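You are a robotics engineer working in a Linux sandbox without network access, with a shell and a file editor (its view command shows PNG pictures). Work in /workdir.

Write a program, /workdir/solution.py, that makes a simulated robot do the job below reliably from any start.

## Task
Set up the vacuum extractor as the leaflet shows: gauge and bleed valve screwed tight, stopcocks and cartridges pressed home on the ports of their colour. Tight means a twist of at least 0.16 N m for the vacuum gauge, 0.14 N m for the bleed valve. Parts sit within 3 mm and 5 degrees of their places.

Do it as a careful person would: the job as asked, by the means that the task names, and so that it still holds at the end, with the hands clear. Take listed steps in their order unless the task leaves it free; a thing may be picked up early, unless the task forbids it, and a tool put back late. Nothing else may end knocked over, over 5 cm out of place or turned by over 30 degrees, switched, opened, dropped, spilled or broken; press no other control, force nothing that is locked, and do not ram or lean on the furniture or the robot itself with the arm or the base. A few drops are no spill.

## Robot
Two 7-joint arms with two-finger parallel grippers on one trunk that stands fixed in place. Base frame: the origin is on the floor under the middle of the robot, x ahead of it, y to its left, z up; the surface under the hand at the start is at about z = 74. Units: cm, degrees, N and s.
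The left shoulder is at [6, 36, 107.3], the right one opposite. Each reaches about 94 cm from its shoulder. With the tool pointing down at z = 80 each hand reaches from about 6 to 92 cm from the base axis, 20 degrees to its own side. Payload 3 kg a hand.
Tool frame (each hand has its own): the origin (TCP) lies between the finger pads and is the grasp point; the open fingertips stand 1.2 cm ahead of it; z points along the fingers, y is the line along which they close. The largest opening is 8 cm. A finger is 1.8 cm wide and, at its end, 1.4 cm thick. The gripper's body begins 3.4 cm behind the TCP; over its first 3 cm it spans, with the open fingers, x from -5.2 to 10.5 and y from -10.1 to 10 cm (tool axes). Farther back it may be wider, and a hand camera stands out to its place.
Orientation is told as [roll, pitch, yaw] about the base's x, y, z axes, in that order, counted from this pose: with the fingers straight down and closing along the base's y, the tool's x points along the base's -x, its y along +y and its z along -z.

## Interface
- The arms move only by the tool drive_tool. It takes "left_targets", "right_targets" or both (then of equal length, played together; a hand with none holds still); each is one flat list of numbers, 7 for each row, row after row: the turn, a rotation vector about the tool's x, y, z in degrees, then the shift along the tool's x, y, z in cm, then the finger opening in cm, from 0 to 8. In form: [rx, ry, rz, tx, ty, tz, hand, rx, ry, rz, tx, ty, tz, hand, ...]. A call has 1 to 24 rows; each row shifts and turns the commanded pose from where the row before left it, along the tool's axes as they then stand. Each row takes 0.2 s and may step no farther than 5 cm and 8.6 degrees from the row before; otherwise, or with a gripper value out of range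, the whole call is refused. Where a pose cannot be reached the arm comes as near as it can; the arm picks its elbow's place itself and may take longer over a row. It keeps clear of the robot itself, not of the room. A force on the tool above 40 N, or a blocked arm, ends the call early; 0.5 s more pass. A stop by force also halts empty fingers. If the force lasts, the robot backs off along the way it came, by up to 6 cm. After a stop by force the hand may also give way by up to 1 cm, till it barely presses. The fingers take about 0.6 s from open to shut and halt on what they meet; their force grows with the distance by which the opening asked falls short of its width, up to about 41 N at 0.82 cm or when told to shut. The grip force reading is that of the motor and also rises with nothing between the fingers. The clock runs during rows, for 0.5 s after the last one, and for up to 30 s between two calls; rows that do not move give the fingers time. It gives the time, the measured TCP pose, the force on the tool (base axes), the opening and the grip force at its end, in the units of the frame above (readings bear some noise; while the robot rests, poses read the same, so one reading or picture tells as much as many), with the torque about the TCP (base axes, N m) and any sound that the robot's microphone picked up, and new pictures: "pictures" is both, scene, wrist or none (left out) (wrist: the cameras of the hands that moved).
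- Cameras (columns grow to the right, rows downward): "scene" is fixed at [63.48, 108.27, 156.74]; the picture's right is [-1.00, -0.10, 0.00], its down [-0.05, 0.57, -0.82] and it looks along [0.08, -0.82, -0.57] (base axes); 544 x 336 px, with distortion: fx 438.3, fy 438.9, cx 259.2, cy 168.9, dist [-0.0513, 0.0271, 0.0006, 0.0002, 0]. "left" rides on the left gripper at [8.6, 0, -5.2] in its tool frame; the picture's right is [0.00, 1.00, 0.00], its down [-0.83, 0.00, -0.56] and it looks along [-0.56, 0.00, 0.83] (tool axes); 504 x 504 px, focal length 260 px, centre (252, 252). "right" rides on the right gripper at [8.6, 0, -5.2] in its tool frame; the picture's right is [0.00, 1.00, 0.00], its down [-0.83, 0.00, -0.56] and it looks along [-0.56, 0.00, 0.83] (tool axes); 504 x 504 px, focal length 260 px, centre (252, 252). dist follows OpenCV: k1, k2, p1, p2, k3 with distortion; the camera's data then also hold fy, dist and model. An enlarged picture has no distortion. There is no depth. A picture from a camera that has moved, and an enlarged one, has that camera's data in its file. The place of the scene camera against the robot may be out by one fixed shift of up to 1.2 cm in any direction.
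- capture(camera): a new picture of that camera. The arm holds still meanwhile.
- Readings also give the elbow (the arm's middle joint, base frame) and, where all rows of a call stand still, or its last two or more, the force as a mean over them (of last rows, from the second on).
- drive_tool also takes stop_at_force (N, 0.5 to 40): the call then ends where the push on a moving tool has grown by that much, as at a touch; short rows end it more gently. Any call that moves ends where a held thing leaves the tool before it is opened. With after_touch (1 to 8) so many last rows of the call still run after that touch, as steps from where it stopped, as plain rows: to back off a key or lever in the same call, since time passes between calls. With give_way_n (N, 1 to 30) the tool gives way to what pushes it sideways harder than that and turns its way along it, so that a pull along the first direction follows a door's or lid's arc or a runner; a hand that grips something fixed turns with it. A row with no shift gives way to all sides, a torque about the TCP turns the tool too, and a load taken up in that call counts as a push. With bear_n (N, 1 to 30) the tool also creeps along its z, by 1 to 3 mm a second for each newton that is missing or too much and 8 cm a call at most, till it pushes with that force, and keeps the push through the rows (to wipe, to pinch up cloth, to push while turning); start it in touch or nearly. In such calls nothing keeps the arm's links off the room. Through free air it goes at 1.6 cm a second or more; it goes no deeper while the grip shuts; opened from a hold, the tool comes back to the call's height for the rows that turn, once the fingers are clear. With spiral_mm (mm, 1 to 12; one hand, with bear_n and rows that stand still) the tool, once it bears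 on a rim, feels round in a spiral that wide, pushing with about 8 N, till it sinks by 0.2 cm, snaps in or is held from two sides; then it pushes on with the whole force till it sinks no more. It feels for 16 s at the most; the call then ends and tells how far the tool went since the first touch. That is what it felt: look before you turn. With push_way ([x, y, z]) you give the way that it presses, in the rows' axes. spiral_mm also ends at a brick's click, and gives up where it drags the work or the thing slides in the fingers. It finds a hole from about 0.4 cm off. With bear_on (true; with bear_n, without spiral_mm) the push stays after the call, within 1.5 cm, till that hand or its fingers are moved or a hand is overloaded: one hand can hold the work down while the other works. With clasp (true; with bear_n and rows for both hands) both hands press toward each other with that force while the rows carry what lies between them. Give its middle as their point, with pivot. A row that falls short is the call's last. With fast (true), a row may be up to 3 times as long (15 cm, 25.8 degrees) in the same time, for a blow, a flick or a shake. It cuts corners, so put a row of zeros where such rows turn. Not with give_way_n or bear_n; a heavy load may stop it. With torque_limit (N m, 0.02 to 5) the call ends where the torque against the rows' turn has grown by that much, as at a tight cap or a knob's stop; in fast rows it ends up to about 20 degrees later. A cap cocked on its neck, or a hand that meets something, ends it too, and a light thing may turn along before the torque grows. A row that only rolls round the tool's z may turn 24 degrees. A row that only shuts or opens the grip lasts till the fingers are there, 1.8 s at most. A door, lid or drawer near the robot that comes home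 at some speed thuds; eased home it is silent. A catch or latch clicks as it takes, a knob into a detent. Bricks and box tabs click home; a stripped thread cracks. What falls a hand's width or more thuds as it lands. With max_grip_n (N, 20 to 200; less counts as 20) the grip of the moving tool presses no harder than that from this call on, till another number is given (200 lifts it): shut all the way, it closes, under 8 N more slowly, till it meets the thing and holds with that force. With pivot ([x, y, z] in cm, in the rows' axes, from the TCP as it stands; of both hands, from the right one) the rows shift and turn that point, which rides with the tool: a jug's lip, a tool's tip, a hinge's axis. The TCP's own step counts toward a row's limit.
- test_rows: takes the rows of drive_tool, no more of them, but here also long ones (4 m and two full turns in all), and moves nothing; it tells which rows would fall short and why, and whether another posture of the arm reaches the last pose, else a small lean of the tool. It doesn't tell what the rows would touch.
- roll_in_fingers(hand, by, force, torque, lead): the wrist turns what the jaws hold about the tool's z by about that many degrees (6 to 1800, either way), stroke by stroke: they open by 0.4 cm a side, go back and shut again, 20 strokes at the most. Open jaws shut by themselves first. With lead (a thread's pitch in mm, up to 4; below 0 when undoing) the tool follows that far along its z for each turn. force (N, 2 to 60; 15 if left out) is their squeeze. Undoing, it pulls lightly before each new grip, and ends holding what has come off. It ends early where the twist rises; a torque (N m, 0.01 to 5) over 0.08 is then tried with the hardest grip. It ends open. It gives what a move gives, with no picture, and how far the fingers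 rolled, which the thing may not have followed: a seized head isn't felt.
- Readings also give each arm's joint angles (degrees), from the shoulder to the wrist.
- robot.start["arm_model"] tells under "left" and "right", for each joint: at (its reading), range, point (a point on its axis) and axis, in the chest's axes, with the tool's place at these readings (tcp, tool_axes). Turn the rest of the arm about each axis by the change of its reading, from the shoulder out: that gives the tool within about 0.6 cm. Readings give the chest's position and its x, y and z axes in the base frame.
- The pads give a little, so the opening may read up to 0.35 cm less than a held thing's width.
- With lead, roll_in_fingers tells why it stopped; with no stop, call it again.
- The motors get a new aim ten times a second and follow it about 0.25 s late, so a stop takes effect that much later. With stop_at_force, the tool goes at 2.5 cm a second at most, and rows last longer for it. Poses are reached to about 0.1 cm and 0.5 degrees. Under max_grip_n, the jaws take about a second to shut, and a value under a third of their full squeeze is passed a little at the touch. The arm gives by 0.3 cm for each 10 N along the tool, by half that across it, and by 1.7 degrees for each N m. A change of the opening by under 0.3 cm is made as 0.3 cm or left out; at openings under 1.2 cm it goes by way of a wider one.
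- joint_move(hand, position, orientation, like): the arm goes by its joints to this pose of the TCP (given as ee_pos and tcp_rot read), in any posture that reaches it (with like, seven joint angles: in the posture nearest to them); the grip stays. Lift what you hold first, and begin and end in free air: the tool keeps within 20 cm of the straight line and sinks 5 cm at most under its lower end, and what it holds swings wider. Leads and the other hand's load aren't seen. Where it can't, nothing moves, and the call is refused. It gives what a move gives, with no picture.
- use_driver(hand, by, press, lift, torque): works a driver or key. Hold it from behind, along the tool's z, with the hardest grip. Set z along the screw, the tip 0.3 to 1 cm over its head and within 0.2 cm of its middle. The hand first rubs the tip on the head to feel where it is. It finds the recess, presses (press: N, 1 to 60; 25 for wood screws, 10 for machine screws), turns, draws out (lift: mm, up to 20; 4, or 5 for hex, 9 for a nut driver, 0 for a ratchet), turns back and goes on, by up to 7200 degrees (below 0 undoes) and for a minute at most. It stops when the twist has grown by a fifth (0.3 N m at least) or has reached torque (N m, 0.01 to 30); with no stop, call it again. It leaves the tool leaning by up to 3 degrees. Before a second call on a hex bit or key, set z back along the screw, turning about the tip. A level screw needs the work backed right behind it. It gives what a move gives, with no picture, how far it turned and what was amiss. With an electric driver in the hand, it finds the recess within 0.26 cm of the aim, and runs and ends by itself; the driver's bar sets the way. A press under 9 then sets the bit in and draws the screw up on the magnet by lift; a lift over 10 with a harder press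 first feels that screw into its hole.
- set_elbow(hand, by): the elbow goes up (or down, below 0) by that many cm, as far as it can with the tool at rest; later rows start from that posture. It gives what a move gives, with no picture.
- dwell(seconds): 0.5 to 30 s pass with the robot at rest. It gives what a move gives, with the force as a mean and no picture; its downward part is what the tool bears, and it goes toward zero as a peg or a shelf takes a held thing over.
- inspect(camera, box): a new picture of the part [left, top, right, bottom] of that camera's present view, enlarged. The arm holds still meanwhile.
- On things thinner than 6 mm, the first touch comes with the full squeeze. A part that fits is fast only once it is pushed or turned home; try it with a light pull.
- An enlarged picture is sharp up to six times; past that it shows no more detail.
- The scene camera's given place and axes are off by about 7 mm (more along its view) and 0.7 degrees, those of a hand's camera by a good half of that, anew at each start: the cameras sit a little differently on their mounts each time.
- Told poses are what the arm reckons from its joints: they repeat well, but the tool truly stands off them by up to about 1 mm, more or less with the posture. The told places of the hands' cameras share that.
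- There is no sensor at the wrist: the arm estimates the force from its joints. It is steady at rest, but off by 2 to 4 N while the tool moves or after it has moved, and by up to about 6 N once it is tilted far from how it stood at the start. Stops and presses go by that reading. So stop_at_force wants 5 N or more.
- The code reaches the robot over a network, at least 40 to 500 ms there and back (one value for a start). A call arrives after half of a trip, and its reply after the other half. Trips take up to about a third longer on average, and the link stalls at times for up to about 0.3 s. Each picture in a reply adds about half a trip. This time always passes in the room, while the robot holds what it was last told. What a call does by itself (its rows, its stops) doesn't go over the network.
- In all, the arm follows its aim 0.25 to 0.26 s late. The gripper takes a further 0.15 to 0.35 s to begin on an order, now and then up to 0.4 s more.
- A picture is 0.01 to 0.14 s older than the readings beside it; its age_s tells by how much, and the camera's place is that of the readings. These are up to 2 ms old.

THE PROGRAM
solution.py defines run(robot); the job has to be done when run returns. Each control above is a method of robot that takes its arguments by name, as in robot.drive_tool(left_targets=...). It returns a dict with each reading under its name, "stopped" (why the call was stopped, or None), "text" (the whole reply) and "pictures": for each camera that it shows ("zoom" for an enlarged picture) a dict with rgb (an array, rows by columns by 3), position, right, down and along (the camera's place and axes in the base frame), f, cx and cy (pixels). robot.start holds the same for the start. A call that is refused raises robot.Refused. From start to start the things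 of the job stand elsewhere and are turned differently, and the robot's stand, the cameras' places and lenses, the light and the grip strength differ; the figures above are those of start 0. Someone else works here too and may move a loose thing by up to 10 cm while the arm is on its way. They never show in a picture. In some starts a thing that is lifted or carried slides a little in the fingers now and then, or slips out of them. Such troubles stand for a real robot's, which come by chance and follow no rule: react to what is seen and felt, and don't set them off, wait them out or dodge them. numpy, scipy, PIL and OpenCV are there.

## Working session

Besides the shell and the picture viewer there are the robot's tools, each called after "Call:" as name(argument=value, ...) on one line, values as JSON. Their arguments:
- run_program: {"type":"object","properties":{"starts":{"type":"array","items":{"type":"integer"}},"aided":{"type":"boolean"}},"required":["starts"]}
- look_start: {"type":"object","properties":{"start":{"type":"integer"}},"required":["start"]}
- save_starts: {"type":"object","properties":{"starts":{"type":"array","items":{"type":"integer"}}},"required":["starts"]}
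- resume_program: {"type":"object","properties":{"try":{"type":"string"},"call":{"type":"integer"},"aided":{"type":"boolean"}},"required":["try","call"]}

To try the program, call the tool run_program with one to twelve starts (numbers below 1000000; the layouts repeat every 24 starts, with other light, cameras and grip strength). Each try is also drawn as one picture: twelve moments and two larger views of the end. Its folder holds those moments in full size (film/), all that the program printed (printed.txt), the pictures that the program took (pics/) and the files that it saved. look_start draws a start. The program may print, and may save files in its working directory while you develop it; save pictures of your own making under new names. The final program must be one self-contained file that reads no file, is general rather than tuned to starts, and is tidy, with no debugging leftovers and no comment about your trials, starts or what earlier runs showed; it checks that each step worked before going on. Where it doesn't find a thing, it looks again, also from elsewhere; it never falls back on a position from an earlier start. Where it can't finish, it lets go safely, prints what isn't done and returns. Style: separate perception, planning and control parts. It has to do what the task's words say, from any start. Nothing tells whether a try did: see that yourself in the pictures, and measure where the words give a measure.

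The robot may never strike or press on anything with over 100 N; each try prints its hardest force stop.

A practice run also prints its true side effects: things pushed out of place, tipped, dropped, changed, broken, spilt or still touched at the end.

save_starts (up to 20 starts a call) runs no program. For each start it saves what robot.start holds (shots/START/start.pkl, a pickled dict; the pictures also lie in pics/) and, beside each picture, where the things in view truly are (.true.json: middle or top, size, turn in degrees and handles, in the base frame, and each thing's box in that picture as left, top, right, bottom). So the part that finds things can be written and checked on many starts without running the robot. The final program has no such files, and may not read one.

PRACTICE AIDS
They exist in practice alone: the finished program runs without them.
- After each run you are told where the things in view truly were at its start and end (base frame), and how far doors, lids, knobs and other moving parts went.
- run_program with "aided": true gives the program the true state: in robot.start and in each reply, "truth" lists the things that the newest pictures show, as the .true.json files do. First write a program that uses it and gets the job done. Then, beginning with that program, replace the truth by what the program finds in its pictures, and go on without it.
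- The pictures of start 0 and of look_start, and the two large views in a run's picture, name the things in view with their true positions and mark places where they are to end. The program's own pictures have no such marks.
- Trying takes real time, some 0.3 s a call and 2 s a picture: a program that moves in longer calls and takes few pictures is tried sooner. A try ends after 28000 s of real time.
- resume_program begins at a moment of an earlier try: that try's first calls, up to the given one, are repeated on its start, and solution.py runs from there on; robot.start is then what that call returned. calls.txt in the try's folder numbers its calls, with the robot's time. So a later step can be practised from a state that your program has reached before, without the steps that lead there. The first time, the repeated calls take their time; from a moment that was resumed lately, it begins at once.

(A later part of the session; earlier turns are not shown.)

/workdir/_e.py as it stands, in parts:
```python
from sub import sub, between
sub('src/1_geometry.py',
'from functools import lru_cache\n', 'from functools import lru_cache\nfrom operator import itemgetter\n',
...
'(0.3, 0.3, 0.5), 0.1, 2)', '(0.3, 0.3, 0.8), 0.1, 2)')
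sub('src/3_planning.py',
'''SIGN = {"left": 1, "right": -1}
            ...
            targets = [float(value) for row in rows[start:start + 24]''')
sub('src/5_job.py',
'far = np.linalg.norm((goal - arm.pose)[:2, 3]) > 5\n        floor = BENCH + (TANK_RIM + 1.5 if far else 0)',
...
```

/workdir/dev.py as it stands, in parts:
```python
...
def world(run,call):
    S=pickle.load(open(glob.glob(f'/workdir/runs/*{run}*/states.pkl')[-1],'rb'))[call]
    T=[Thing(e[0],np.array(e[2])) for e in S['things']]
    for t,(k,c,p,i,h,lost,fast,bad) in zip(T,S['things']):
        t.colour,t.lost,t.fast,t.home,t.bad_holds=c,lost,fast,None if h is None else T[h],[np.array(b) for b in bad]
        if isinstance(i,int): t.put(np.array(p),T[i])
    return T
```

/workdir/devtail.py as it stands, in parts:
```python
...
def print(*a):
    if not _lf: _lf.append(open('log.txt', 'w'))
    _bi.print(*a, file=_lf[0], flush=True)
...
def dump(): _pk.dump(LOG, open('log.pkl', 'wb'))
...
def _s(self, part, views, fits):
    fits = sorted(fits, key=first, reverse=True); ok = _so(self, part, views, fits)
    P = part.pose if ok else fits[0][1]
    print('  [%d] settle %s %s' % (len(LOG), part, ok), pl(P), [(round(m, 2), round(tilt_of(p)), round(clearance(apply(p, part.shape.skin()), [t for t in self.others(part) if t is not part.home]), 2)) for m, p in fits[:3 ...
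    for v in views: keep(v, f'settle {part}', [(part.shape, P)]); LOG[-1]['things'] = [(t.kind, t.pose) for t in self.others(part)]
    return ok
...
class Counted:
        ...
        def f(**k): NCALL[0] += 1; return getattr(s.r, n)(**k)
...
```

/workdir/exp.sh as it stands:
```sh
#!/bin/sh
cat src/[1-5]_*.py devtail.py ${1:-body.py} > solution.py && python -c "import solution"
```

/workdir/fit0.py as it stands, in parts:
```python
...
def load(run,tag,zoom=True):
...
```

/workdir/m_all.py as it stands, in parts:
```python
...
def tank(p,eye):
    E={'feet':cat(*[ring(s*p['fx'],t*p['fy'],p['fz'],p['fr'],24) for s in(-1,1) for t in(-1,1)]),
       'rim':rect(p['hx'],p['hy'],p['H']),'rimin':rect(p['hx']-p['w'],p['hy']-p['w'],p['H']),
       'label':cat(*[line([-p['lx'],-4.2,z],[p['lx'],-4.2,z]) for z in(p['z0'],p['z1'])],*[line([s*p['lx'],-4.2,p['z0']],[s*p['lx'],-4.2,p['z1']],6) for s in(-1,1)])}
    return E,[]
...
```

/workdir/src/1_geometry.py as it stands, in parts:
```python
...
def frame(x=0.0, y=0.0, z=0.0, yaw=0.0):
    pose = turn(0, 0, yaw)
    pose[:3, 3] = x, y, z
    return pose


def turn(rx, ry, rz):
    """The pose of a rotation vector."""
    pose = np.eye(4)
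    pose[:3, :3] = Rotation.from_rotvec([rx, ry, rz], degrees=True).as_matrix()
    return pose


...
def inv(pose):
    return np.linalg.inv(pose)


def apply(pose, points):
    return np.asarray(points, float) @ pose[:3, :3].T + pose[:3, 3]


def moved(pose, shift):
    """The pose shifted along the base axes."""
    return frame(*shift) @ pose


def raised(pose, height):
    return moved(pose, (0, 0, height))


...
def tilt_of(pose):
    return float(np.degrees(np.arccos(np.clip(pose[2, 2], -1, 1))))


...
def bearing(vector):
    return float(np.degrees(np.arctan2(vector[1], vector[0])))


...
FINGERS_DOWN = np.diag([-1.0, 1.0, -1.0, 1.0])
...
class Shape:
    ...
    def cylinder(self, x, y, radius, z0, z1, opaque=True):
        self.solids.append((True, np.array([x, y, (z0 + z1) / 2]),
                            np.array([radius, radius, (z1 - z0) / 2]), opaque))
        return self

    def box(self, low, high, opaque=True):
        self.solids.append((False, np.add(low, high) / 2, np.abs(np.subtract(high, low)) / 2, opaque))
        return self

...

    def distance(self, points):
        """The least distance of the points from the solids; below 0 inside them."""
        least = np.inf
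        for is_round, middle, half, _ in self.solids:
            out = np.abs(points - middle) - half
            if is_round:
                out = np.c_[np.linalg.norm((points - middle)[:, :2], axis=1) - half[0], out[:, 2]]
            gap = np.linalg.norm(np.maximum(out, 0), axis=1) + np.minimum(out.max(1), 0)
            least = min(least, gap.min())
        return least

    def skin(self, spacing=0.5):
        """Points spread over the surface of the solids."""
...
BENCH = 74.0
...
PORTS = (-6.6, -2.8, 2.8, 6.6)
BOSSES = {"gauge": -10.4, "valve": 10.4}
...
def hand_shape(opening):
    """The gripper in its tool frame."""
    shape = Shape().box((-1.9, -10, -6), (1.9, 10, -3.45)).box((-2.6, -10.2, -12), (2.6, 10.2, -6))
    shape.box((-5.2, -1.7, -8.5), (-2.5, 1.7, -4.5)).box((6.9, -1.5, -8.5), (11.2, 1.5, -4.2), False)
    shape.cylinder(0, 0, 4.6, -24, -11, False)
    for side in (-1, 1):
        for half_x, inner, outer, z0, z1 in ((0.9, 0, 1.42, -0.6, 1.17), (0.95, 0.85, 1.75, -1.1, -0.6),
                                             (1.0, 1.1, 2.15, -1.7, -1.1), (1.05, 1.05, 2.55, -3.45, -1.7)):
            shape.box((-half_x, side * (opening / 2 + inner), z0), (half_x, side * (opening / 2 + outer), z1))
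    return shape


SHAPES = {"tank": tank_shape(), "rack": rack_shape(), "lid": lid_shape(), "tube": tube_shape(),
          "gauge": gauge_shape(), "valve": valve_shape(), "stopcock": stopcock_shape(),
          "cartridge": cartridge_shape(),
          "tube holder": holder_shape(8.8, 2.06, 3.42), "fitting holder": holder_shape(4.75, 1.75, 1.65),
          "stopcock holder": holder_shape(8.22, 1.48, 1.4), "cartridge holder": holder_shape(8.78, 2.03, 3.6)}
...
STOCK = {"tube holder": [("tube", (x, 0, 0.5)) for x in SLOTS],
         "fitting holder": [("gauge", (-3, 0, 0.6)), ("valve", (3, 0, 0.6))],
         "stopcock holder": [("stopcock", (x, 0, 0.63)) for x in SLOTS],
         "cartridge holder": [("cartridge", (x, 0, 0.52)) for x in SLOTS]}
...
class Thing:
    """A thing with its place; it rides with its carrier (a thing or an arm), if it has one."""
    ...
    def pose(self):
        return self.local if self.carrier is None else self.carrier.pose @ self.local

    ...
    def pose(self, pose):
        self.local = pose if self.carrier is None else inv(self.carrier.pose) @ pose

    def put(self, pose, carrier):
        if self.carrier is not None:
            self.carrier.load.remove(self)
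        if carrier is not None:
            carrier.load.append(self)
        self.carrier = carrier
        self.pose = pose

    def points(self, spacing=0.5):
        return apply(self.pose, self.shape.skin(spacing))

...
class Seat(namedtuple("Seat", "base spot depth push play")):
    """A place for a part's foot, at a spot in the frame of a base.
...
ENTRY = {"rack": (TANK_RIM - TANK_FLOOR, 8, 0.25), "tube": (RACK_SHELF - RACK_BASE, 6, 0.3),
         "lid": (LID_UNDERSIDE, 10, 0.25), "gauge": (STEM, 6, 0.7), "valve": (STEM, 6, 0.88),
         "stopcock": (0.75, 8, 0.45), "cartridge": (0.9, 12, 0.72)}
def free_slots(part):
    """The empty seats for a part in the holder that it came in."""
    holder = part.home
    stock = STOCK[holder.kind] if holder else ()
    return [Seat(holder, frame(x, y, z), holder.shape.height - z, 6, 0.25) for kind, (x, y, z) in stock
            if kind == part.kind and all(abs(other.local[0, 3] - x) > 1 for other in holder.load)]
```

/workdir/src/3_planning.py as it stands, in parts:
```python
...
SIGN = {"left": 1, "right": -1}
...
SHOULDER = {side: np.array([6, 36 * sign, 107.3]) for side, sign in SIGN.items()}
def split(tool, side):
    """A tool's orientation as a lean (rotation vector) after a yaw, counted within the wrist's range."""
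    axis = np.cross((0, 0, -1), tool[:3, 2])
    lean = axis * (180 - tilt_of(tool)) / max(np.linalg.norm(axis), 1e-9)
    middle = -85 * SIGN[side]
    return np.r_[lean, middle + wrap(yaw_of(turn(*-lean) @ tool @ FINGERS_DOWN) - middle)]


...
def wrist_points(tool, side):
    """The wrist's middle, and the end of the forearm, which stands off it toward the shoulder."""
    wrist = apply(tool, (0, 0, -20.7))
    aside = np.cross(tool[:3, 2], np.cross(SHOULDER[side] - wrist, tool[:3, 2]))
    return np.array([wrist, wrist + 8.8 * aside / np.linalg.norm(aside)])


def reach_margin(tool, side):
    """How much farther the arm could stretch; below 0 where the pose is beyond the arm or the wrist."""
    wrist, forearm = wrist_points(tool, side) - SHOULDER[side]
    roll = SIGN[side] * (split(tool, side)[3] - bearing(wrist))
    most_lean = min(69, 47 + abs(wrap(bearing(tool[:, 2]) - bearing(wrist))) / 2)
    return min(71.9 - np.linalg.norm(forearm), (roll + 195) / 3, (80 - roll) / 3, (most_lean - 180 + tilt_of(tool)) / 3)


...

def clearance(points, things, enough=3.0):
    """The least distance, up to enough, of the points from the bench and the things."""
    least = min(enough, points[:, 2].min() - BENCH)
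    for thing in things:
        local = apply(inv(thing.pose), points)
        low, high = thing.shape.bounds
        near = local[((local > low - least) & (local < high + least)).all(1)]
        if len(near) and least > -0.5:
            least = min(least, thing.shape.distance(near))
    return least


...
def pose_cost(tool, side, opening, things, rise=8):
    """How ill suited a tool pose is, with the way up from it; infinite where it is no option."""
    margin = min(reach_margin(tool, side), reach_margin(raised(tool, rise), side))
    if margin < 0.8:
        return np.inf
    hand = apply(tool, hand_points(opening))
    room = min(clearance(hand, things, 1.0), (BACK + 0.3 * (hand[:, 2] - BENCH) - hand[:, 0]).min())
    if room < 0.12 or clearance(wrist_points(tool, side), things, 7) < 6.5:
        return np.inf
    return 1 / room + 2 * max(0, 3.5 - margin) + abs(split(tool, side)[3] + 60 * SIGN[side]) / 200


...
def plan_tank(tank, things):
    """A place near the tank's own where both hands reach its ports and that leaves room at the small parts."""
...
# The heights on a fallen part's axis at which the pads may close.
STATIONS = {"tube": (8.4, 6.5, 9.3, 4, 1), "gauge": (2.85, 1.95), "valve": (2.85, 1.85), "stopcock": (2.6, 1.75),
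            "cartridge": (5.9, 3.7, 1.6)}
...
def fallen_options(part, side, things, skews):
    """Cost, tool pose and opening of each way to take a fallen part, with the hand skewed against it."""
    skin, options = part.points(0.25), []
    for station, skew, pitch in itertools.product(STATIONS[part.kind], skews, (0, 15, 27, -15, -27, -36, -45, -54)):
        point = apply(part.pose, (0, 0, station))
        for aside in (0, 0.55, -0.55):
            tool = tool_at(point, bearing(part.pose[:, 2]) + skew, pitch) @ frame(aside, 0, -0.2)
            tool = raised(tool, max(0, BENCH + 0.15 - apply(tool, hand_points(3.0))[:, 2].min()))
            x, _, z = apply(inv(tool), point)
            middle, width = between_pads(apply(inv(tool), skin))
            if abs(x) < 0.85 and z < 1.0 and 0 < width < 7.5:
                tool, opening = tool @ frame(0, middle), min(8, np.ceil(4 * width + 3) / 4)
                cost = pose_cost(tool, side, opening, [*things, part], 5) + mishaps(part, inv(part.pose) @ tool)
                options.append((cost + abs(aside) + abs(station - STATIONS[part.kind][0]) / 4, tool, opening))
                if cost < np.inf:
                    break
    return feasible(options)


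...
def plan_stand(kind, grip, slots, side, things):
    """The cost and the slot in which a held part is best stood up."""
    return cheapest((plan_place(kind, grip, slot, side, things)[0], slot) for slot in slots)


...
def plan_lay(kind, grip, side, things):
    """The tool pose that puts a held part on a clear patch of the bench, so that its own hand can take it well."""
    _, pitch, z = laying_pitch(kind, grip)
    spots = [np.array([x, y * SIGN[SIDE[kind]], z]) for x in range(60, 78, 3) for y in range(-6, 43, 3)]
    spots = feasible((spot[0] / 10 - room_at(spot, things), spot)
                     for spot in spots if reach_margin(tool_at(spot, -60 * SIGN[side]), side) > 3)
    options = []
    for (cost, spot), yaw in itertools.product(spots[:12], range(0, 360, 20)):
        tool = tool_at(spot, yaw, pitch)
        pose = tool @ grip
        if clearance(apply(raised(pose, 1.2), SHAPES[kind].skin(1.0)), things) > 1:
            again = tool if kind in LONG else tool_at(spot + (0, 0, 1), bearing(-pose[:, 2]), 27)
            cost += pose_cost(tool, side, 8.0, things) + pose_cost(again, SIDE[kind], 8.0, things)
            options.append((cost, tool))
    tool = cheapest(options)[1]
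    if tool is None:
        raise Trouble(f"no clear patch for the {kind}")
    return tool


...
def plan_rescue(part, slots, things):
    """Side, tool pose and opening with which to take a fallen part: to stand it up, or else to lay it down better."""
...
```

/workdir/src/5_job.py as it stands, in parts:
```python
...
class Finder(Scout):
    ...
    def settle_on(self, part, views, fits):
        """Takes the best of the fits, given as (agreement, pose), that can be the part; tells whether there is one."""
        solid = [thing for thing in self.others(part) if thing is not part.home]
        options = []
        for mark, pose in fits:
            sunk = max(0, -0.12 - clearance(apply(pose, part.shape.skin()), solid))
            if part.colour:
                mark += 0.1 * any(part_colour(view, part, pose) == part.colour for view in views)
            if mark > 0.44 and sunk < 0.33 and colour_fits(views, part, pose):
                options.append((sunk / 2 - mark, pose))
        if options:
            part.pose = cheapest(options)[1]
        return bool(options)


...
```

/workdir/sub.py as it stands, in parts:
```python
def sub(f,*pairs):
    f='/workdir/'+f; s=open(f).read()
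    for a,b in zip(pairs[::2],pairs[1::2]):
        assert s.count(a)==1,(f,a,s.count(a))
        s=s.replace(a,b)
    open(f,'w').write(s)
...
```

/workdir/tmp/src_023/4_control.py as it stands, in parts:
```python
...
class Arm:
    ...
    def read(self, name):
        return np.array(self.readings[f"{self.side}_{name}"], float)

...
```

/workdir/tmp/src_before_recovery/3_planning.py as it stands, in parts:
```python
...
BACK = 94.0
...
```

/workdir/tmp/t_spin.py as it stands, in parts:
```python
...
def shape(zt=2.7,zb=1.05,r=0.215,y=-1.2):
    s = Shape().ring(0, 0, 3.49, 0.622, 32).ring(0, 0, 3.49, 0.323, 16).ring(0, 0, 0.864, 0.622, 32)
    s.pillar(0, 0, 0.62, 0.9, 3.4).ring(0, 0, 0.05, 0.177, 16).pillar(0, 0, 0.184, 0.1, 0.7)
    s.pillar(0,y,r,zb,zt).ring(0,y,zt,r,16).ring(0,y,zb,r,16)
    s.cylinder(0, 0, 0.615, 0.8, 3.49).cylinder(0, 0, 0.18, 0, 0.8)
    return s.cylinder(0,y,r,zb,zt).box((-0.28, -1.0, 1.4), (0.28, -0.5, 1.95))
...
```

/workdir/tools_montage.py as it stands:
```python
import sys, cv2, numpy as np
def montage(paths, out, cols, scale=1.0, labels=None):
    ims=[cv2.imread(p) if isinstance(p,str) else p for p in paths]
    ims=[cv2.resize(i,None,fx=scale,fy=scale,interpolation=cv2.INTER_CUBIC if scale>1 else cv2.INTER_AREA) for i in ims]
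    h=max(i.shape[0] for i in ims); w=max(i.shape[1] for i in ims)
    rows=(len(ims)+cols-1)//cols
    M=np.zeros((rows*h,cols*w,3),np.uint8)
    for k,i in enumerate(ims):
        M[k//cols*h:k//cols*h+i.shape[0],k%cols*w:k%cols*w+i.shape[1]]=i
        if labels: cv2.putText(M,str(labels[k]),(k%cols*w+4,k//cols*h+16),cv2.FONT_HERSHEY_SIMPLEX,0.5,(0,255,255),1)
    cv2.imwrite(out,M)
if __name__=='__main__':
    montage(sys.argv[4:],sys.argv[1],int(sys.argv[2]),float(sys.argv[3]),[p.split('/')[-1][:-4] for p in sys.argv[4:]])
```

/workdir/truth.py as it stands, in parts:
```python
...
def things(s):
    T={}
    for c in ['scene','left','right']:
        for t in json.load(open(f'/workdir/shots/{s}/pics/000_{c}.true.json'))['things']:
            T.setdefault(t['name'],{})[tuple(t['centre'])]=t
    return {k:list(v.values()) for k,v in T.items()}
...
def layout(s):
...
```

View /workdir/tmp/m.png

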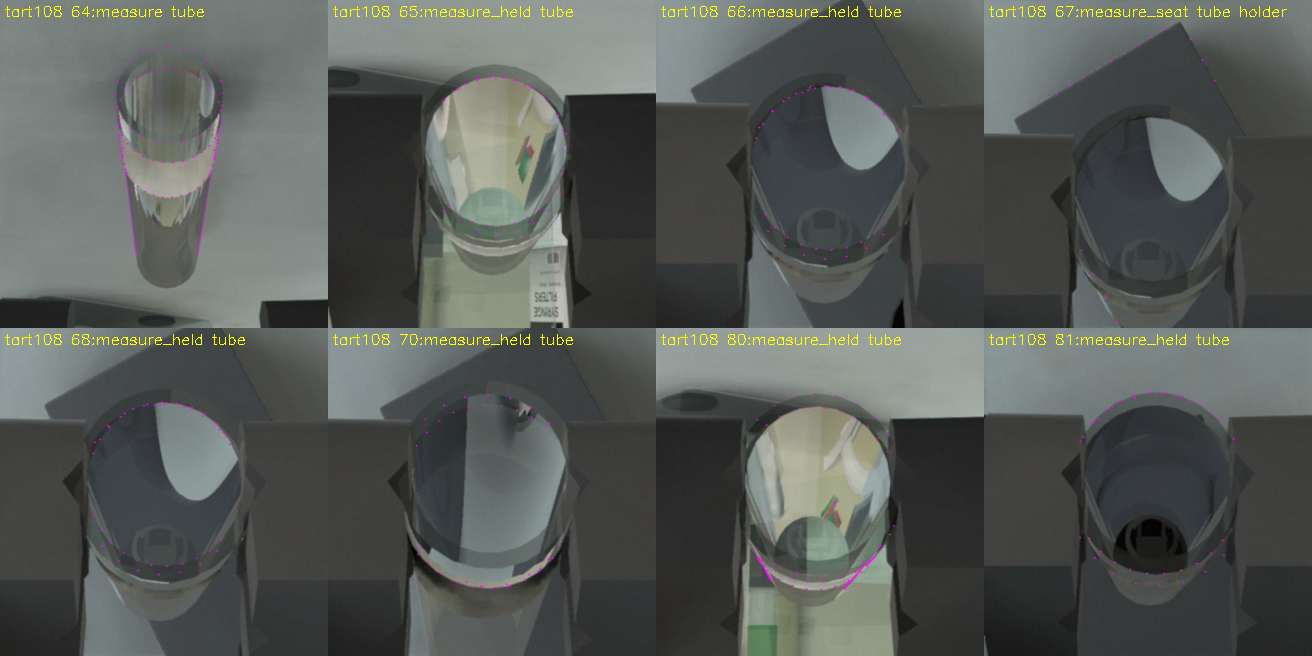

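View /workdir/runs/028_start106/film.png

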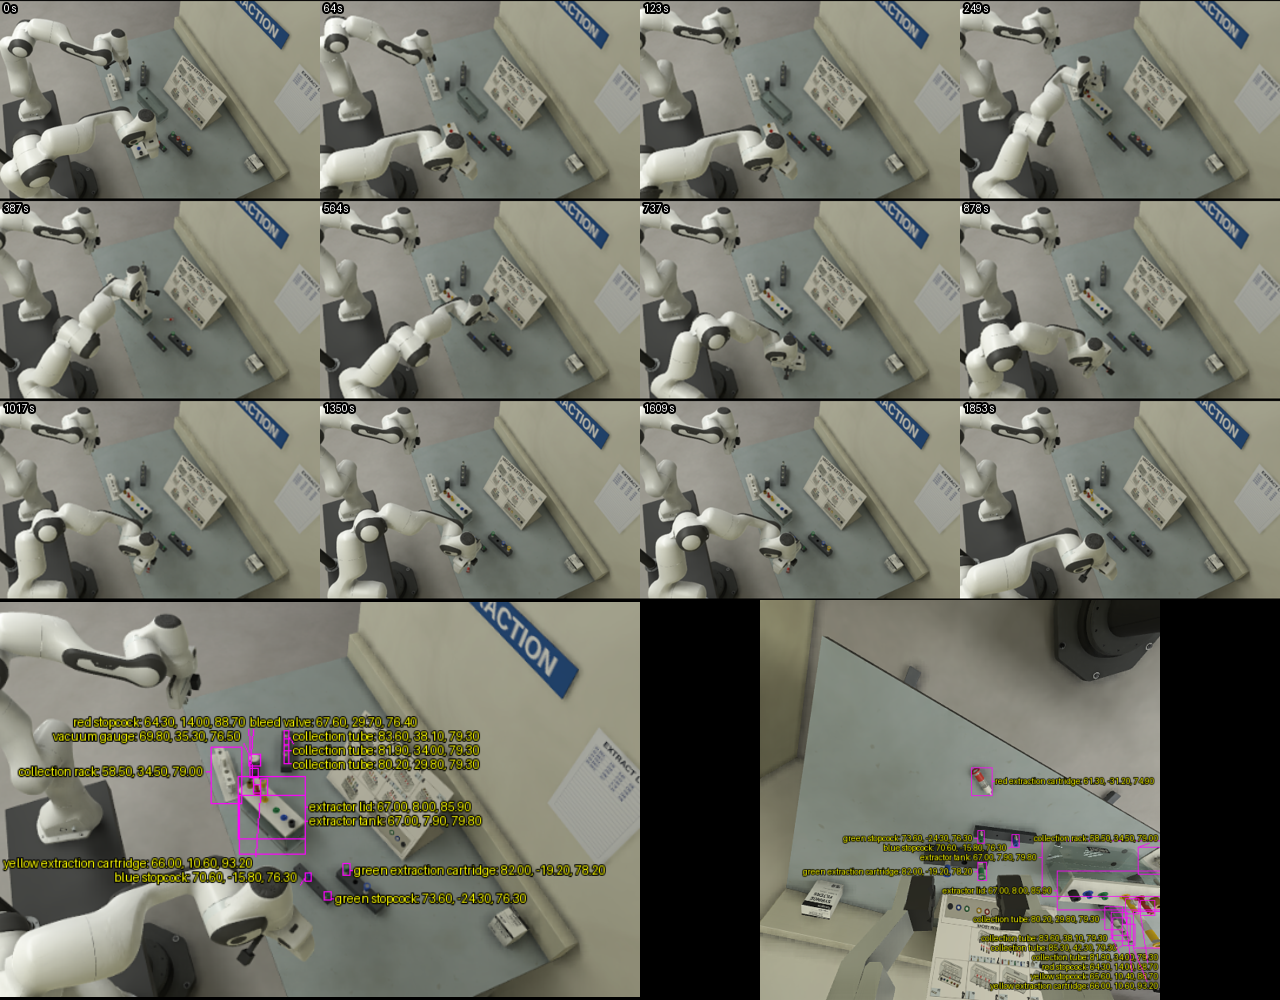

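```bash
cd /workdir && cp -r src tmp/src_029
cat sub.py t_plan.py; cat truth.py | head -40
```

```text
def sub(f,*pairs):
    f='/workdir/'+f; s=open(f).read()
    for a,b in zip(pairs[::2],pairs[1::2]):
        assert s.count(a)==1,(f,a,s.count(a))
        s=s.replace(a,b)
    open(f,'w').write(s)
def between(f,start,end,new):
    f='/workdir/'+f; s=open(f).read(); i=s.index(start); j=s.index(end,i) if end else len(s)
    open(f,'w').write(s[:i]+new+s[j:])
from dev import *
import sys
from multiprocessing import Pool
names=dict(rack='rack',lid='lid',tubes='tube holder',fittings='fitting holder',stopcocks='stopcock holder',cartridges='cartridge holder',tank='tank')
def one(s):
    B={names[k]:Thing(names[k],frame(v[0],v[1],74,v[2])) for k,v in layout(s).items()}
    for n,st in STOCK.items():
        for k,a in st: Thing(k,B[n].pose@frame(*a),B[n])
    roots=list(B.values()); tank=B['tank']; rack,lid=B['rack'],B['lid']
    allt=lambda p:[t for r in roots if r.carrier is None for t in r.family if t not in p.family]
    out=[]; t0=time.time()
    def draw():
        P=plan_tank(tank,allt(tank)); m=min(reach_margin(tool_at(apply(P,(x,0,22)),-60*SIGN[side]),side) for side,x in(("right",PORTS[0]),("left",BOSSES["valve"])))
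        out.append('T(%.0f %.0f %.0f d%.0f m%.1f)'%(P[0,3],P[1,3],yaw_of(P),apart(P,tank.pose)[0],m)); tank.pose=P
    def do(p,seat,car):
        side=SIDE[p.kind]; seat=Seat(car,seat,*ENTRY[p.kind])
        try:
            h=plan_pick(p,seat,side,allt(p)); c,tl=plan_place(p.kind,inv(h),seat,side,allt(p))
            cl=min(clearance(apply(p.pose@h,hand_shape(WIDTH[p.kind]+.9).skin()),allt(p)),clearance(apply(tl,hand_shape(WIDTH[p.kind]+.7).skin()),allt(p)))
            l=np.linalg.norm(split(p.pose@h,side)[:3]); m=min(reach_margin(p.pose@h,side),reach_margin(raised(tl,8),side))
            out.append(p.kind[0]+('%d'%(yaw_of(h@FINGERS_DOWN).__round__()) if p.kind=='stopcock' else '')+('/%.0f'%l if l>1 else '')+('(m%.1f)'%m if m<2 else '')+('(c%.2f)'%cl if cl<.3 else ''))
        except Trouble: out.append(p.kind+' FAIL')
        p.put(seat.pose,car)
    draw(); do(rack,frame(0,0,1),tank)
    for p,x in zip(sorted(B['tube holder'].load,key=lambda t:-reach_margin(tool_at(t.pose[:3,3]),'left')),sorted(PORTS,key=abs)): do(p,frame(x,0,.4),rack)
    draw(); do(lid,frame(0,0,9.3),tank)
    for p in list(B['fitting holder'].load): do(p,frame(BOSSES[p.kind],0,4.15),lid)
    L=list(B['stopcock holder'].load)
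    for i,x in zip((1,3,0,2),PORTS): do(L[i],frame(x,0,3.65),lid)
    L=list(B['cartridge holder'].load)
    for i,x in zip((2,0,3,1),PORTS): do(L[i],frame(x,0,6.25),lid)
    return '%d %s %.0fs'%(s,' '.join(out),time.time()-t0)
with Pool(2) as P: print('\n'.join(P.map(one,range(24))))
import json,pickle,numpy as np
def things(s):
    T={}
    for c in ['scene','left','right']:
        for t in json.load(open(f'/workdir/shots/{s}/pics/000_{c}.true.json'))['things']:
            T.setdefault(t['name'],{})[tuple(t['centre'])]=t
    return {k:list(v.values()) for k,v in T.items()}
def at(t,x,y=0):
    a=np.radians(t['yaw']); return np.array(t['centre'][:2])+x*np.array([np.cos(a),np.sin(a)])+y*np.array([-np.sin(a),np.cos(a)])
def layout(s):
    T=things(s); g=lambda n:T[n][0]
    P=lambda p,t:(float(p[0]),float(p[1]),t['yaw'])
    tb=T['collection tube']
    return dict(tank=P(at(g('extractor tank'),0),g('extractor tank')),rack=P(at(g('collection rack'),0),g('collection rack')),lid=P(at(g('extractor lid'),0),g('extractor lid')),
      tubes=P(np.mean([at(t,0) for t in tb],0),tb[0]),fittings=P(at(g('vacuum gauge'),3),g('vacuum gauge')),
      stopcocks=P(np.mean([at(g(c+' stopcock'),0,.4) for c in('red','green','blue','yellow')],0),g('red stopcock')),
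      cartridges=P((at(g('green extraction cartridge'),0)+at(g('yellow extraction cartridge'),0))/2,g('red extraction cartridge')))
```

```bash
cd /workdir && cat t_plan2.py; python -c "
import pickle,glob
s=pickle.load(open(sorted(glob.glob('shots/*/start.pkl'))[0],'rb'))
import numpy as np
for side in ('left','right'):
    m=s['arm_model'][side]
    print(side, m if not isinstance(m,dict) else {k:v for k,v in m.items()})
"
```

```text
from dev import *
import sys
from multiprocessing import Pool
names=dict(rack='rack',lid='lid',tubes='tube holder',fittings='fitting holder',stopcocks='stopcock holder',cartridges='cartridge holder',tank='tank')
def one(s):
    B={names[k]:Thing(names[k],frame(v[0],v[1],74,v[2])) for k,v in layout(s).items()}
    for n,st in STOCK.items():
        for k,a in st: Thing(k,B[n].pose@frame(*a),B[n])
    roots=list(B.values()); tank=B['tank']; rack,lid=B['rack'],B['lid']
    allt=lambda p:[t for r in roots if r.carrier is None for t in r.family if t not in p.family]
    out=[]; t0=time.time()
    def draw():
        P=plan_tank(tank,allt(tank)); m=min(reach_margin(tool_at(apply(P,(x,0,22)),-60*SIGN[side]),side) for side,x in(("right",PORTS[0]),("left",BOSSES["valve"])))
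        out.append('T(%.0f %.0f %.0f d%.0f m%.1f)'%(P[0,3],P[1,3],yaw_of(P),apart(P,tank.pose)[0],m)); tank.pose=P
    def do(p,seat,car):
        side=SIDE[p.kind]; seat=Seat(car,seat,*ENTRY[p.kind])
        try:
            h=plan_pick(p,seat,side,allt(p)); c,tl=plan_place(p.kind,inv(h),seat,side,allt(p))
            cl=min(clearance(apply(p.pose@h,hand_shape(WIDTH[p.kind]+.9).skin()),allt(p)),clearance(apply(tl,hand_shape(WIDTH[p.kind]+.7).skin()),allt(p)))
            l=np.linalg.norm(split(p.pose@h,side)[:3]); m=min(reach_margin(p.pose@h,side),reach_margin(raised(tl,8),side))
            out.append(p.kind[0]+('%d'%(yaw_of(h@FINGERS_DOWN).__round__()) if p.kind=='stopcock' else '')+('/%.0f'%l if l>1 else '')+('(m%.1f)'%m if m<2 else '')+('(c%.2f)'%cl if cl<.3 else ''))
        except Trouble: out.append(p.kind+' FAIL')
        p.put(seat.pose,car)
    draw(); do(rack,frame(0,0,1),tank)
    for p,x in zip(sorted(B['tube holder'].load,key=lambda t:-reach_margin(tool_at(t.pose[:3,3]),'left')),sorted(PORTS,key=abs)): do(p,frame(x,0,.4),rack)
    draw(); do(lid,frame(0,0,9.3),tank)
    for p in list(B['fitting holder'].load): do(p,frame(BOSSES[p.kind],0,4.15),lid)
    L=list(B['stopcock holder'].load)
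    for i,x in zip((1,3,0,2),PORTS):
        p=L[i]; P0=p.pose; bad=0
        for a in range(0,360,50):
            p.pose=P0@turn(0,0,a)
            try: plan_pick(p,Seat(lid,frame(x,0,3.65),*ENTRY['stopcock']),'right',allt(p))
            except Trouble: bad+=1
        p.pose=P0; out.append('[%d]'%bad)
        do(L[i],frame(x,0,3.65),lid)
    L=list(B['cartridge holder'].load)
    for i,x in zip((2,0,3,1),PORTS): do(L[i],frame(x,0,6.25),lid)
    return '%d %s %.0fs'%(s,' '.join(out),time.time()-t0)
with Pool(2) as P: print('\n'.join(P.map(one,range(24))))
left {'at': [14.73, 0.52, 4.83, 117.58, -0.06, 61.9, 19.57], 'range': [[-164.0, 164.0], [-99.0, 99.0], [-164.0, 164.0], [6.0, 174.0], [-164.0, 164.0], [-33.0, 179.0], [-209.0, 119.0]], 'point': [[6.0, 36.0, 0.0], [6.0, 36.0, 0.0], [6.28, 35.93, 31.6], [14.05, 33.17, 31.52], [49.63, 20.52, 20.72], [49.63, 20.52, 20.72], [57.92, 17.57, 10.02]], 'axis': [[0.0, 0.0, -1.0], [0.2542, 0.9672, 0.0], [-0.0088, 0.0023, -1.0], [0.3347, 0.9423, -0.0008], [-0.8312, 0.2956, 0.4709], [0.3352, 0.9422, 0.0001], [-0.0001, -0.0001, 1.0]], 'slides': [False, False, False, False, False, False, False], 'tcp': [57.92, 17.57, 0.02], 'tool_axes': [[-1.0, 0.0002, -0.0001], [0.0002, 1.0, 0.0001], [0.0001, 0.0001, -1.0]]}
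right {'at': [4.88, -2.05, 3.37, 128.43, 0.15, 53.61, 8.11], 'range': [[-164.0, 164.0], [-99.0, 99.0], [-164.0, 164.0], [6.0, 174.0], [-164.0, 164.0], [-33.0, 179.0], [-209.0, 119.0]], 'point': [[6.0, -36.0, 0.0], [6.0, -36.0, 0.0], [4.87, -36.1, 31.58], [13.03, -34.91, 31.87], [48.48, -29.81, 15.74], [48.48, -29.81, 15.74], [57.19, -28.56, 5.04]], 'axis': [[0.0, 0.0, 1.0], [-0.0851, 0.9964, 0.0], [-0.0357, -0.003, 0.9994], [-0.1435, 0.9897, -0.0021], [0.797, 0.1143, -0.5931], [-0.142, 0.9899, 0.0], [0.0002, 0.0, -1.0]], 'slides': [False, False, False, False, False, False, False], 'tcp': [57.19, -28.56, -4.96], 'tool_axes': [[-1.0, -0.0009, -0.0002], [-0.0009, 1.0, 0.0], [0.0002, 0.0, -1.0]]}
```

```bash
cd /workdir && ls runs/028_start106/film | head -20; python -c "
import cv2,glob,numpy as np
a=cv2.imread('start0/pics/000_scene.png'); f=sorted(glob.glob('runs/028_start106/film/*'))
b=cv2.imread(f[5]); print(a.shape,b.shape)
a=cv2.resize(a,None,fx=1.2,fy=1.2); b=cv2.resize(b,(int(b.shape[1]*a.shape[0]/b.shape[0]),a.shape[0]))
cv2.imwrite('tmp/m.png',np.hstack([a,b]))"
```

```text
00_0s.png
01_64s.png
02_123s.png
03_249s.png
04_387s.png
05_564s.png
06_737s.png
07_878s.png
08_1017s.png
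09_1350s.png
10_1609s.png
11_1853s.png
(336, 544, 3) (400, 640, 3)
```

View /workdir/tmp/m.png

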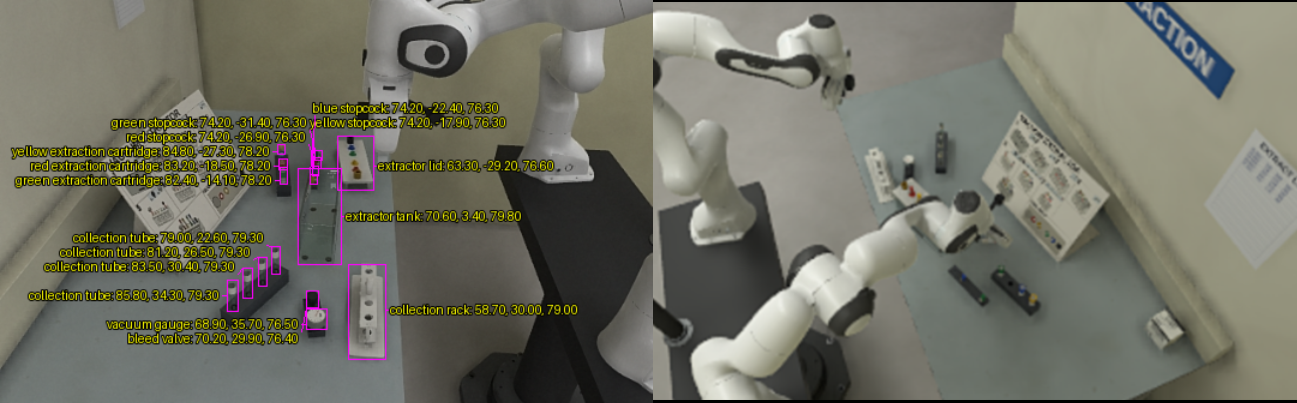

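```bash
cd /workdir && cat > tmp/e1.py <<'EOF'
from sub import *
sub('src/1_geometry.py',
'''    def distance(self, points):
        """The least distance of the points from the solids; below 0 inside them."""
        least = np.inf
        for is_round, middle, half, _ in self.solids:
            out = np.abs(points - middle) - half
''','''    def distance(self, points, from_above=False):
        """The least distance of the points from the solids; below 0 inside them and, from above, under them."""
        least = np.inf
        for is_round, middle, half, _ in self.solids:
            out = np.abs(points - middle) - half
            if from_above:
                out[:, 2] = points[:, 2] - middle[2] - half[2]
''',
'''    shape.box((-5.2, -1.7, -8.5), (-2.5, 1.7, -4.5)).box((6.9, -1.5, -8.5), (11.2, 1.5, -4.2), False)
    shape.cylinder(0, 0, 4.6, -24, -11, False)
''','''    shape.box((-5.2, -1.7, -8.5), (-2.5, 1.7, -4.5)).cylinder(0, 0, 4.6, -24, -11, False)
    shape.box((6.9, -1.5, -6.4), (10.5, 1.5, -4.2), False).box((2.6, -1.5, -8.5), (11.2, 1.5, -6.4), False)
''')
sub('src/3_planning.py',
'''def reach_margin(''','''def forearm_points(tool, side):
    """The middles of balls round the wrist and the forearm, which has a side plate toward the other arm."""
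    wrist, end = wrist_points(tool, side)
    back = SHOULDER[side] + (0, 0, 15) - end
    inner = SIGN[side] * np.cross(back, tool[:3, 2])
    back, inner = (vector / np.linalg.norm(vector) for vector in (back, inner))
    return np.array([wrist, end, end + 6.5 * inner, end + 5.5 * inner + 9 * back, end + 3 * inner + 18 * back])


def reach_margin(''',
'''def clearance(points, things, enough=3.0):
    """The least distance, up to enough, of the points from the bench and the things."""
    least = min(enough, points[:, 2].min() - BENCH)
    for thing in things:
        local = apply(inv(thing.pose), points)
        low, high = thing.shape.bounds
        near = local[((local > low - least) & (local < high + least)).all(1)]
        if len(near) and least > -0.5:
            least = min(least, thing.shape.distance(near))
    return least
''','''def clearance(points, things, enough=3.0, from_above=True):
    """The least distance, up to enough, of the points from the bench and the things."""
    least = min(enough, points[:, 2].min() - BENCH)
    for thing in things:
        local = apply(inv(thing.pose), points)
        low, high = thing.shape.bounds
        near = local[(local[:, :2] > low[:2] - least).all(1) & (local < high + least).all(1)]
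        if len(near) and least > -0.5:
            least = min(least, thing.shape.distance(near, from_above and thing.pose[2, 2] > 0.98))
    return least
''',
'clearance(wrist_points(tool, side), things, 7) < 6.5','clearance(forearm_points(tool, side), things, 7) < 6.3')
sub('src/5_job.py','clearance(apply(pose, part.shape.skin()), solid))','clearance(apply(pose, part.shape.skin()), solid, from_above=False))')
sub('devtail.py','if t is not part.home]), 2))','if t is not part.home], from_above=False), 2))')
EOF
python -c "exec(open('tmp/e1.py').read())" && OMP_NUM_THREADS=1 python -c "
from dev import *
T=world('028_start106',163); th=[t for t in T if not t.lost]
for p,r in (((85.03,-5.07,78.69),(1.2,-27.6,2.8)),((87.14,-5.75,77.63),(.2,-27.9,28.4)),((86.66,-5.89,79.3),(-.6,28.1,-177.8)),((83.2,-4.2,75.6),(0,15,183))):
    P=frame(*p); P[:3,:3]=Rotation.from_euler('xyz',r,degrees=True).as_matrix(); P=P@FINGERS_DOWN
    F=forearm_points(P,'right'); print(F.round(0).tolist(),[round(clearance(f[None],th,12),1) for f in F])
" && OMP_NUM_THREADS=1 python t_plan.py
```

```text
[[75.0, -6.0, 97.0], [69.0, -10.0, 93.0], [66.0, -4.0, 92.0], [58.0, -8.0, 96.0], [52.0, -14.0, 100.0]] [np.float64(10.1), np.float64(8.4), np.float64(5.5), 12, 12]
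[[79.0, -10.0, 96.0], [71.0, -13.0, 92.0], [69.0, -6.0, 93.0], [62.0, -10.0, 96.0], [55.0, -15.0, 99.0]] [12, np.float64(10.1), np.float64(5.5), 12, 12]
[[77.0, -6.0, 98.0], [70.0, -10.0, 94.0], [67.0, -5.0, 92.0], [60.0, -9.0, 96.0], [53.0, -14.0, 100.0]] [np.float64(11.4), np.float64(9.2), np.float64(5.2), 12, 12]
[[78.0, -4.0, 96.0], [70.0, -8.0, 93.0], [67.0, -2.0, 93.0], [60.0, -7.0, 96.0], [54.0, -12.0, 100.0]] [np.float64(9.8), np.float64(7.3), np.float64(4.8), 12, 12]
0 T(69 2 -90 d2 m2.9) r t t t t/10 T(69 2 -90 d0 m2.9) l g v s180(c0.28) s180 s-120 s180(c0.28) c/10 c/10 c/10 c/10 16s
1 T(79 7 -98 d0 m-9.0) r t t/10 t/10 t/20 T(60 8 -80 d19 m6.9) l g v s180 s60 s180 s180(c0.28) c/10 c/10 c/10 c/10 30s
2 T(64 4 -110 d12 m4.1) r t t t t T(64 4 -110 d0 m4.1) l g v s180(c0.28) s180 s120 s180(c0.28) c/20 c/10 c/20 c/10 15s
3 T(65 10 -70 d10 m3.0) r t t t/10 t/10 T(65 10 -70 d0 m3.0) l g v s180(c0.28) s120 s180 s180(c0.28) c/10 c/10 c c 18s
4 T(68 3 -80 d10 m3.0) r t t t t T(68 3 -80 d0 m3.0) l g v s180(c0.28) s180 s180(c0.28) s180 c/10 c c/10 c 17s
5 T(66 4 -110 d10 m2.5) r t t t t T(65 4 -110 d1 m3.3) l g v s180(c0.28) s120 s120 s180(c0.28) c/10 c/20 c/10 c/20 15s
6 T(68 5 -80 d8 m2.9) r t/10 t/10 t/10 t/10 T(68 5 -80 d0 m2.9) l g v s180(c0.28) s180 s120 s180(c0.28) c/10 c/30 c/10 c/20 15s
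7 T(68 6 -70 d2 m3.3) r t/10 t/10 t/10 t/10 T(68 6 -70 d0 m3.3) l g v s180(c0.28) s60 s120 s180(c0.28) c/10 c/10 c c 16s
8 T(69 2 -90 d8 m2.9) r t t t t/10 T(69 2 -90 d0 m2.9) l g v s180(c0.28) s120 s60 s180(c0.28) c/10 c c/10 c 18s
9 T(68 5 -80 d5 m2.9) r t t t t T(68 5 -80 d0 m2.9) l g v s180(c0.28) s180 s180(c0.28) s180 c/10 c c c 16s
10 T(67 8 -70 d11 m2.8) r t t t t/10 T(67 8 -70 d0 m2.8) l g v s180 s120 s120 s180(c0.28) c/10 c/10 c/10 c/10 16s
11 T(68 5 -70 d12 m2.9) r t t t t T(68 5 -70 d0 m2.9) l g v s180 s180 s180 s180 c/10 c/20 c c/10 17s
12 T(67 2 -110 d13 m2.9) r t/10 t/10 t/10 t/20 T(67 2 -110 d0 m2.9) l g v s180 s180 s180(c0.28) s180 c/10 c c/10 c 16s
13 T(75 2 -90 d2 m-2.1) r t t t/10 t/10 T(58 13 -90 d20 m3.9) l g v s180 s120 s120 s180(c0.28) c c/20 c c/10 25s
14 T(63 5 -110 d15 m4.3) r t/10 t/10 t/10 t/10 T(63 5 -110 d0 m4.3) l g v s180 s180 s180 s180 c c c c 16s
15 T(68 2 -100 d4 m2.8) r t t t/10 t/10 T(68 2 -100 d0 m2.8) l g v s180(c0.28) s120 s180 s180(c0.28) c/10 c/30(m1.0) c/10 c/20 16s
16 T(66 9 -70 d7 m2.9) r t t t/10 t/10 T(66 9 -70 d0 m2.9) l g v s180(c0.28) s180 s180 s180 c/20 c/10 c/30 c/20 14s
17 T(67 5 -70 d8 m3.7) r t t t t T(67 5 -70 d0 m3.7) l g v s180(c0.28) s120 s180 s180(c0.28) c c c c 16s
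18 T(68 3 -80 d9 m3.0) r t t t/10 t/10 T(68 3 -80 d0 m3.0) l g v s180 s120 s120 s180 c/20 c/20(m1.6) c/10 c/20 14s
19 T(68 5 -80 d4 m2.9) r t t t t T(68 5 -80 d0 m2.9) l g v s180(c0.28) s180 s60 s180(c0.28) c/10 c/10 c/10 c/10 15s
20 T(68 5 -80 d10 m2.9) r t/10 t/10 t/10 t/20 T(68 5 -80 d0 m2.9) l g v s180(c0.28) s120 s60 s180(c0.28) c/10 c c c 17s
21 T(64 6 -110 d8 m2.9) r t t t/10 t/20 T(64 6 -110 d0 m2.9) l g v s180 s180 s180 s180 c/10 c/30(m1.8)(c0.24) c c/20 14s
22 T(68 5 -70 d8 m2.9) r t t t t/10 T(68 5 -70 d0 m2.9) l g v s180 s120 s120 s180(c0.28) c/20 c/20(m1.5) c/10 c/20 15s
23 T(68 5 -70 d11 m2.9) r t t t t/10 T(68 5 -70 d0 m2.9) l g v s180 s120 s180 s180(c0.28) c/10 c/30 c/10 c/20 15s
```

```bash
cd /workdir && cat > tmp/e2.py <<'EOF'
from sub import *
sub('src/3_planning.py',
'(0, 15, 27, -15, -27, -36, -45, -54)','(0, 15, 27, 40, 52, -15, -27)',
'"stopcock": (2.6, 1.75),','"stopcock": (3.0, 2.4, 1.75),',
'bearing(-pose[:, 2]), 27)','bearing(pose[:, 2]), 52)')
EOF
python -c "exec(open('tmp/e2.py').read())"
cat > t_mc.py <<'EOF'
from dev import *
import sys, collections
from multiprocessing import Pool
names=dict(rack='rack',lid='lid',tubes='tube holder',fittings='fitting holder',stopcocks='stopcock holder',cartridges='cartridge holder',tank='tank')
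KINDS=sys.argv[1].split(','); N=int(sys.argv[2])
try: TANKS=pickle.load(open('tmp/tanks.pkl','rb'))
except Exception: TANKS={}
def rest(kind,rng):
    tilt=dict(tube=90,gauge=rng.choice([50,90,180]),valve=rng.choice([69,69,180]),stopcock=90,cartridge=87)[kind]
    spin=rng.choice([20,160]) if kind=='stopcock' else 0
    P=turn(0,0,rng.uniform(0,360))@turn(0,tilt,0)@turn(0,0,spin)
    if kind=='stopcock' and apply(P,(0,-1.2,2))[2]>0: P=P@turn(0,0,2*(180-spin) if spin>90 else -2*spin)
    return P
def one(s):
    rng=np.random.default_rng(s)
    B={names[k]:Thing(names[k],frame(v[0],v[1],74,v[2])) for k,v in layout(s).items()}
    for n,st in STOCK.items():
        for k,a in st: Thing(k,B[n].pose@frame(*a),B[n])
    roots=list(B.values()); tank=B['tank']; rack,lid=B['rack'],B['lid']
    everything=[t for r in roots for t in r.family]
    allt=lambda p:[t for t in everything if t not in p.family]
    out=[]; places=[]
    def draw():
        P=TANKS[s][len(places)] if s in TANKS else plan_tank(tank,allt(tank)); tank.pose=P; places.append(P)
    def trial(p,seat):
        P0,home=p.pose,p.carrier; p.put(P0,None); T=allt(p); skin=p.shape.skin()
        for _ in range(N):
            while True:
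                way=(seat.pose-P0)[:2,3]; way/=np.linalg.norm(way)
                P=rest(p.kind,rng); mid=P0[:2,3]+way*rng.choice([0,0,rng.uniform(0,9)])+rng.normal(0,4,2)
                P=moved(P,np.r_[mid-apply(P,(0,0,p.shape.height/2))[:2],BENCH-apply(P,skin)[:,2].min()])
                if clearance(apply(raised(P,.2),skin),T)>0.05 and apply(P,skin)[:,0].max()<BACK: break
            p.pose=P; res=''; near=min((clearance(apply(raised(P,.0),skin)+(0,0,0),[t],9) if 0 else t.shape.distance(apply(inv(t.pose)@P,skin)),t.kind) for t in T)
            for k in range(3):
                try: side,tool,o=plan_rescue(p,free_slots(p),T)
                except Trouble: res+='X'; break
                g=inv(tool)@p.pose
                c,slot=plan_stand(p.kind,g,free_slots(p),side,T)
                if slot is not None: res+='S%d'%round(np.degrees(np.arcsin(np.clip(tool[2,0],-1,1)))); break
                try: p.pose=plan_lay(p.kind,g,side,T)@g; res+='L'
                except Trouble: res+='N'; break
                Q=p.pose; Q=frame(*Q[:3,3],bearing(Q[:,2]))@turn(0,dict(gauge=50,valve=69,cartridge=87).get(p.kind,90),0)@turn(0,0,-20); p.pose=raised(Q,BENCH-apply(Q,skin)[:,2].min())
            out.append((p.kind,res,s,pl(P),'%.1f %s'%near,P,[(t.kind,t.pose) for t in T]))
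        p.put(P0,home)
    pl=lambda p:'(%.1f %.1f dir %.0f tilt %.0f)'%(*p[:2,3],bearing(p[:,2]),tilt_of(p))
    def do(p,seat,car):
        seat=Seat(car,seat,*ENTRY[p.kind])
        if p.kind in KINDS: trial(p,seat)
        p.put(seat.pose,car)
    draw(); do(rack,frame(0,0,1),tank)
    for p,x in zip(list(B['tube holder'].load),sorted(PORTS,key=abs)): do(p,frame(x,0,.4),rack)
    draw(); do(lid,frame(0,0,9.3),tank)
    for p in list(B['fitting holder'].load): do(p,frame(BOSSES[p.kind],0,4.15),lid)
    L=list(B['stopcock holder'].load)
    for i,x in zip((1,3,0,2),PORTS): do(L[i],frame(x,0,3.65),lid)
    L=list(B['cartridge holder'].load)
    for i,x in zip((2,0,3,1),PORTS): do(L[i],frame(x,0,6.25),lid)
    return out,places
with Pool(2) as P: R=P.map(one,range(24),1)
pickle.dump({s:r[1] for s,r in enumerate(R)},open('tmp/tanks.pkl','wb'))
R=[x for r in R for x in r[0]]; pickle.dump(R,open('tmp/mc.pkl','wb'))
for k in KINDS:
    print(k,collections.Counter(r[1] for r in R if r[0]==k).most_common())
    for r in [r for r in R if r[0]==k and 'S' not in r[1]][:int(sys.argv[3]) if len(sys.argv)>3 else 10]: print('   ',*r[1:5])
EOF
time OMP_NUM_THREADS=1 timeout 570 python t_mc.py stopcock 1 20
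```

```text
stopcock [('LS52', 62), ('S-27', 16), ('S52', 10), ('X', 8)]
    X 0 (81.8 -11.2 dir 141 tilt 90) 0.8 cartridge holder
    X 2 (79.5 -18.5 dir 99 tilt 90) 1.0 stopcock holder
    X 5 (81.1 -12.0 dir 54 tilt 90) 0.3 cartridge holder
    X 7 (73.3 -12.0 dir -73 tilt 90) 0.4 stopcock holder
    X 8 (67.5 -13.3 dir 142 tilt 90) 0.4 tank
    X 9 (66.9 -14.0 dir -25 tilt 90) 0.1 stopcock holder
    X 14 (64.4 -4.7 dir -63 tilt 90) 0.4 tank
    X 17 (76.2 -7.5 dir 13 tilt 90) 2.1 tank
real	4m57.825s
user	9m17.368s
sys	0m0.264s
```

```bash
cd /workdir && cat > t_mcplot.py <<'EOF'
from dev import *
R=[r for r in pickle.load(open('tmp/mc.pkl','rb')) if 'S' not in r[1]][:12]
ims=[]
for kind,res,s,_,near,P,T in R:
    im=np.full((300,300,3),255,np.uint8); c=P[:2,3]
    f=lambda p:(int(150-(p[1]-c[1])*8),int(150-(p[0]-c[0])*8))
    for k,Q in T+[(kind,P)]:
        pts=apply(Q,SHAPES[k].skin(.3)); pts=pts[np.argsort(pts[:,2])]
        for p in pts: cv2.circle(im,f(p),1,(0,0,255) if Q is P else (int(min(200,(p[2]-74)*16)),120,int(max(0,200-(p[2]-74)*16))),-1)
    ims.append(im)
montage(ims,'tmp/m.png',4,1,[f'{r[2]} {r[1]} {r[4]}' for r in R])
EOF
python t_mcplot.py
```

```text
(no output)
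```

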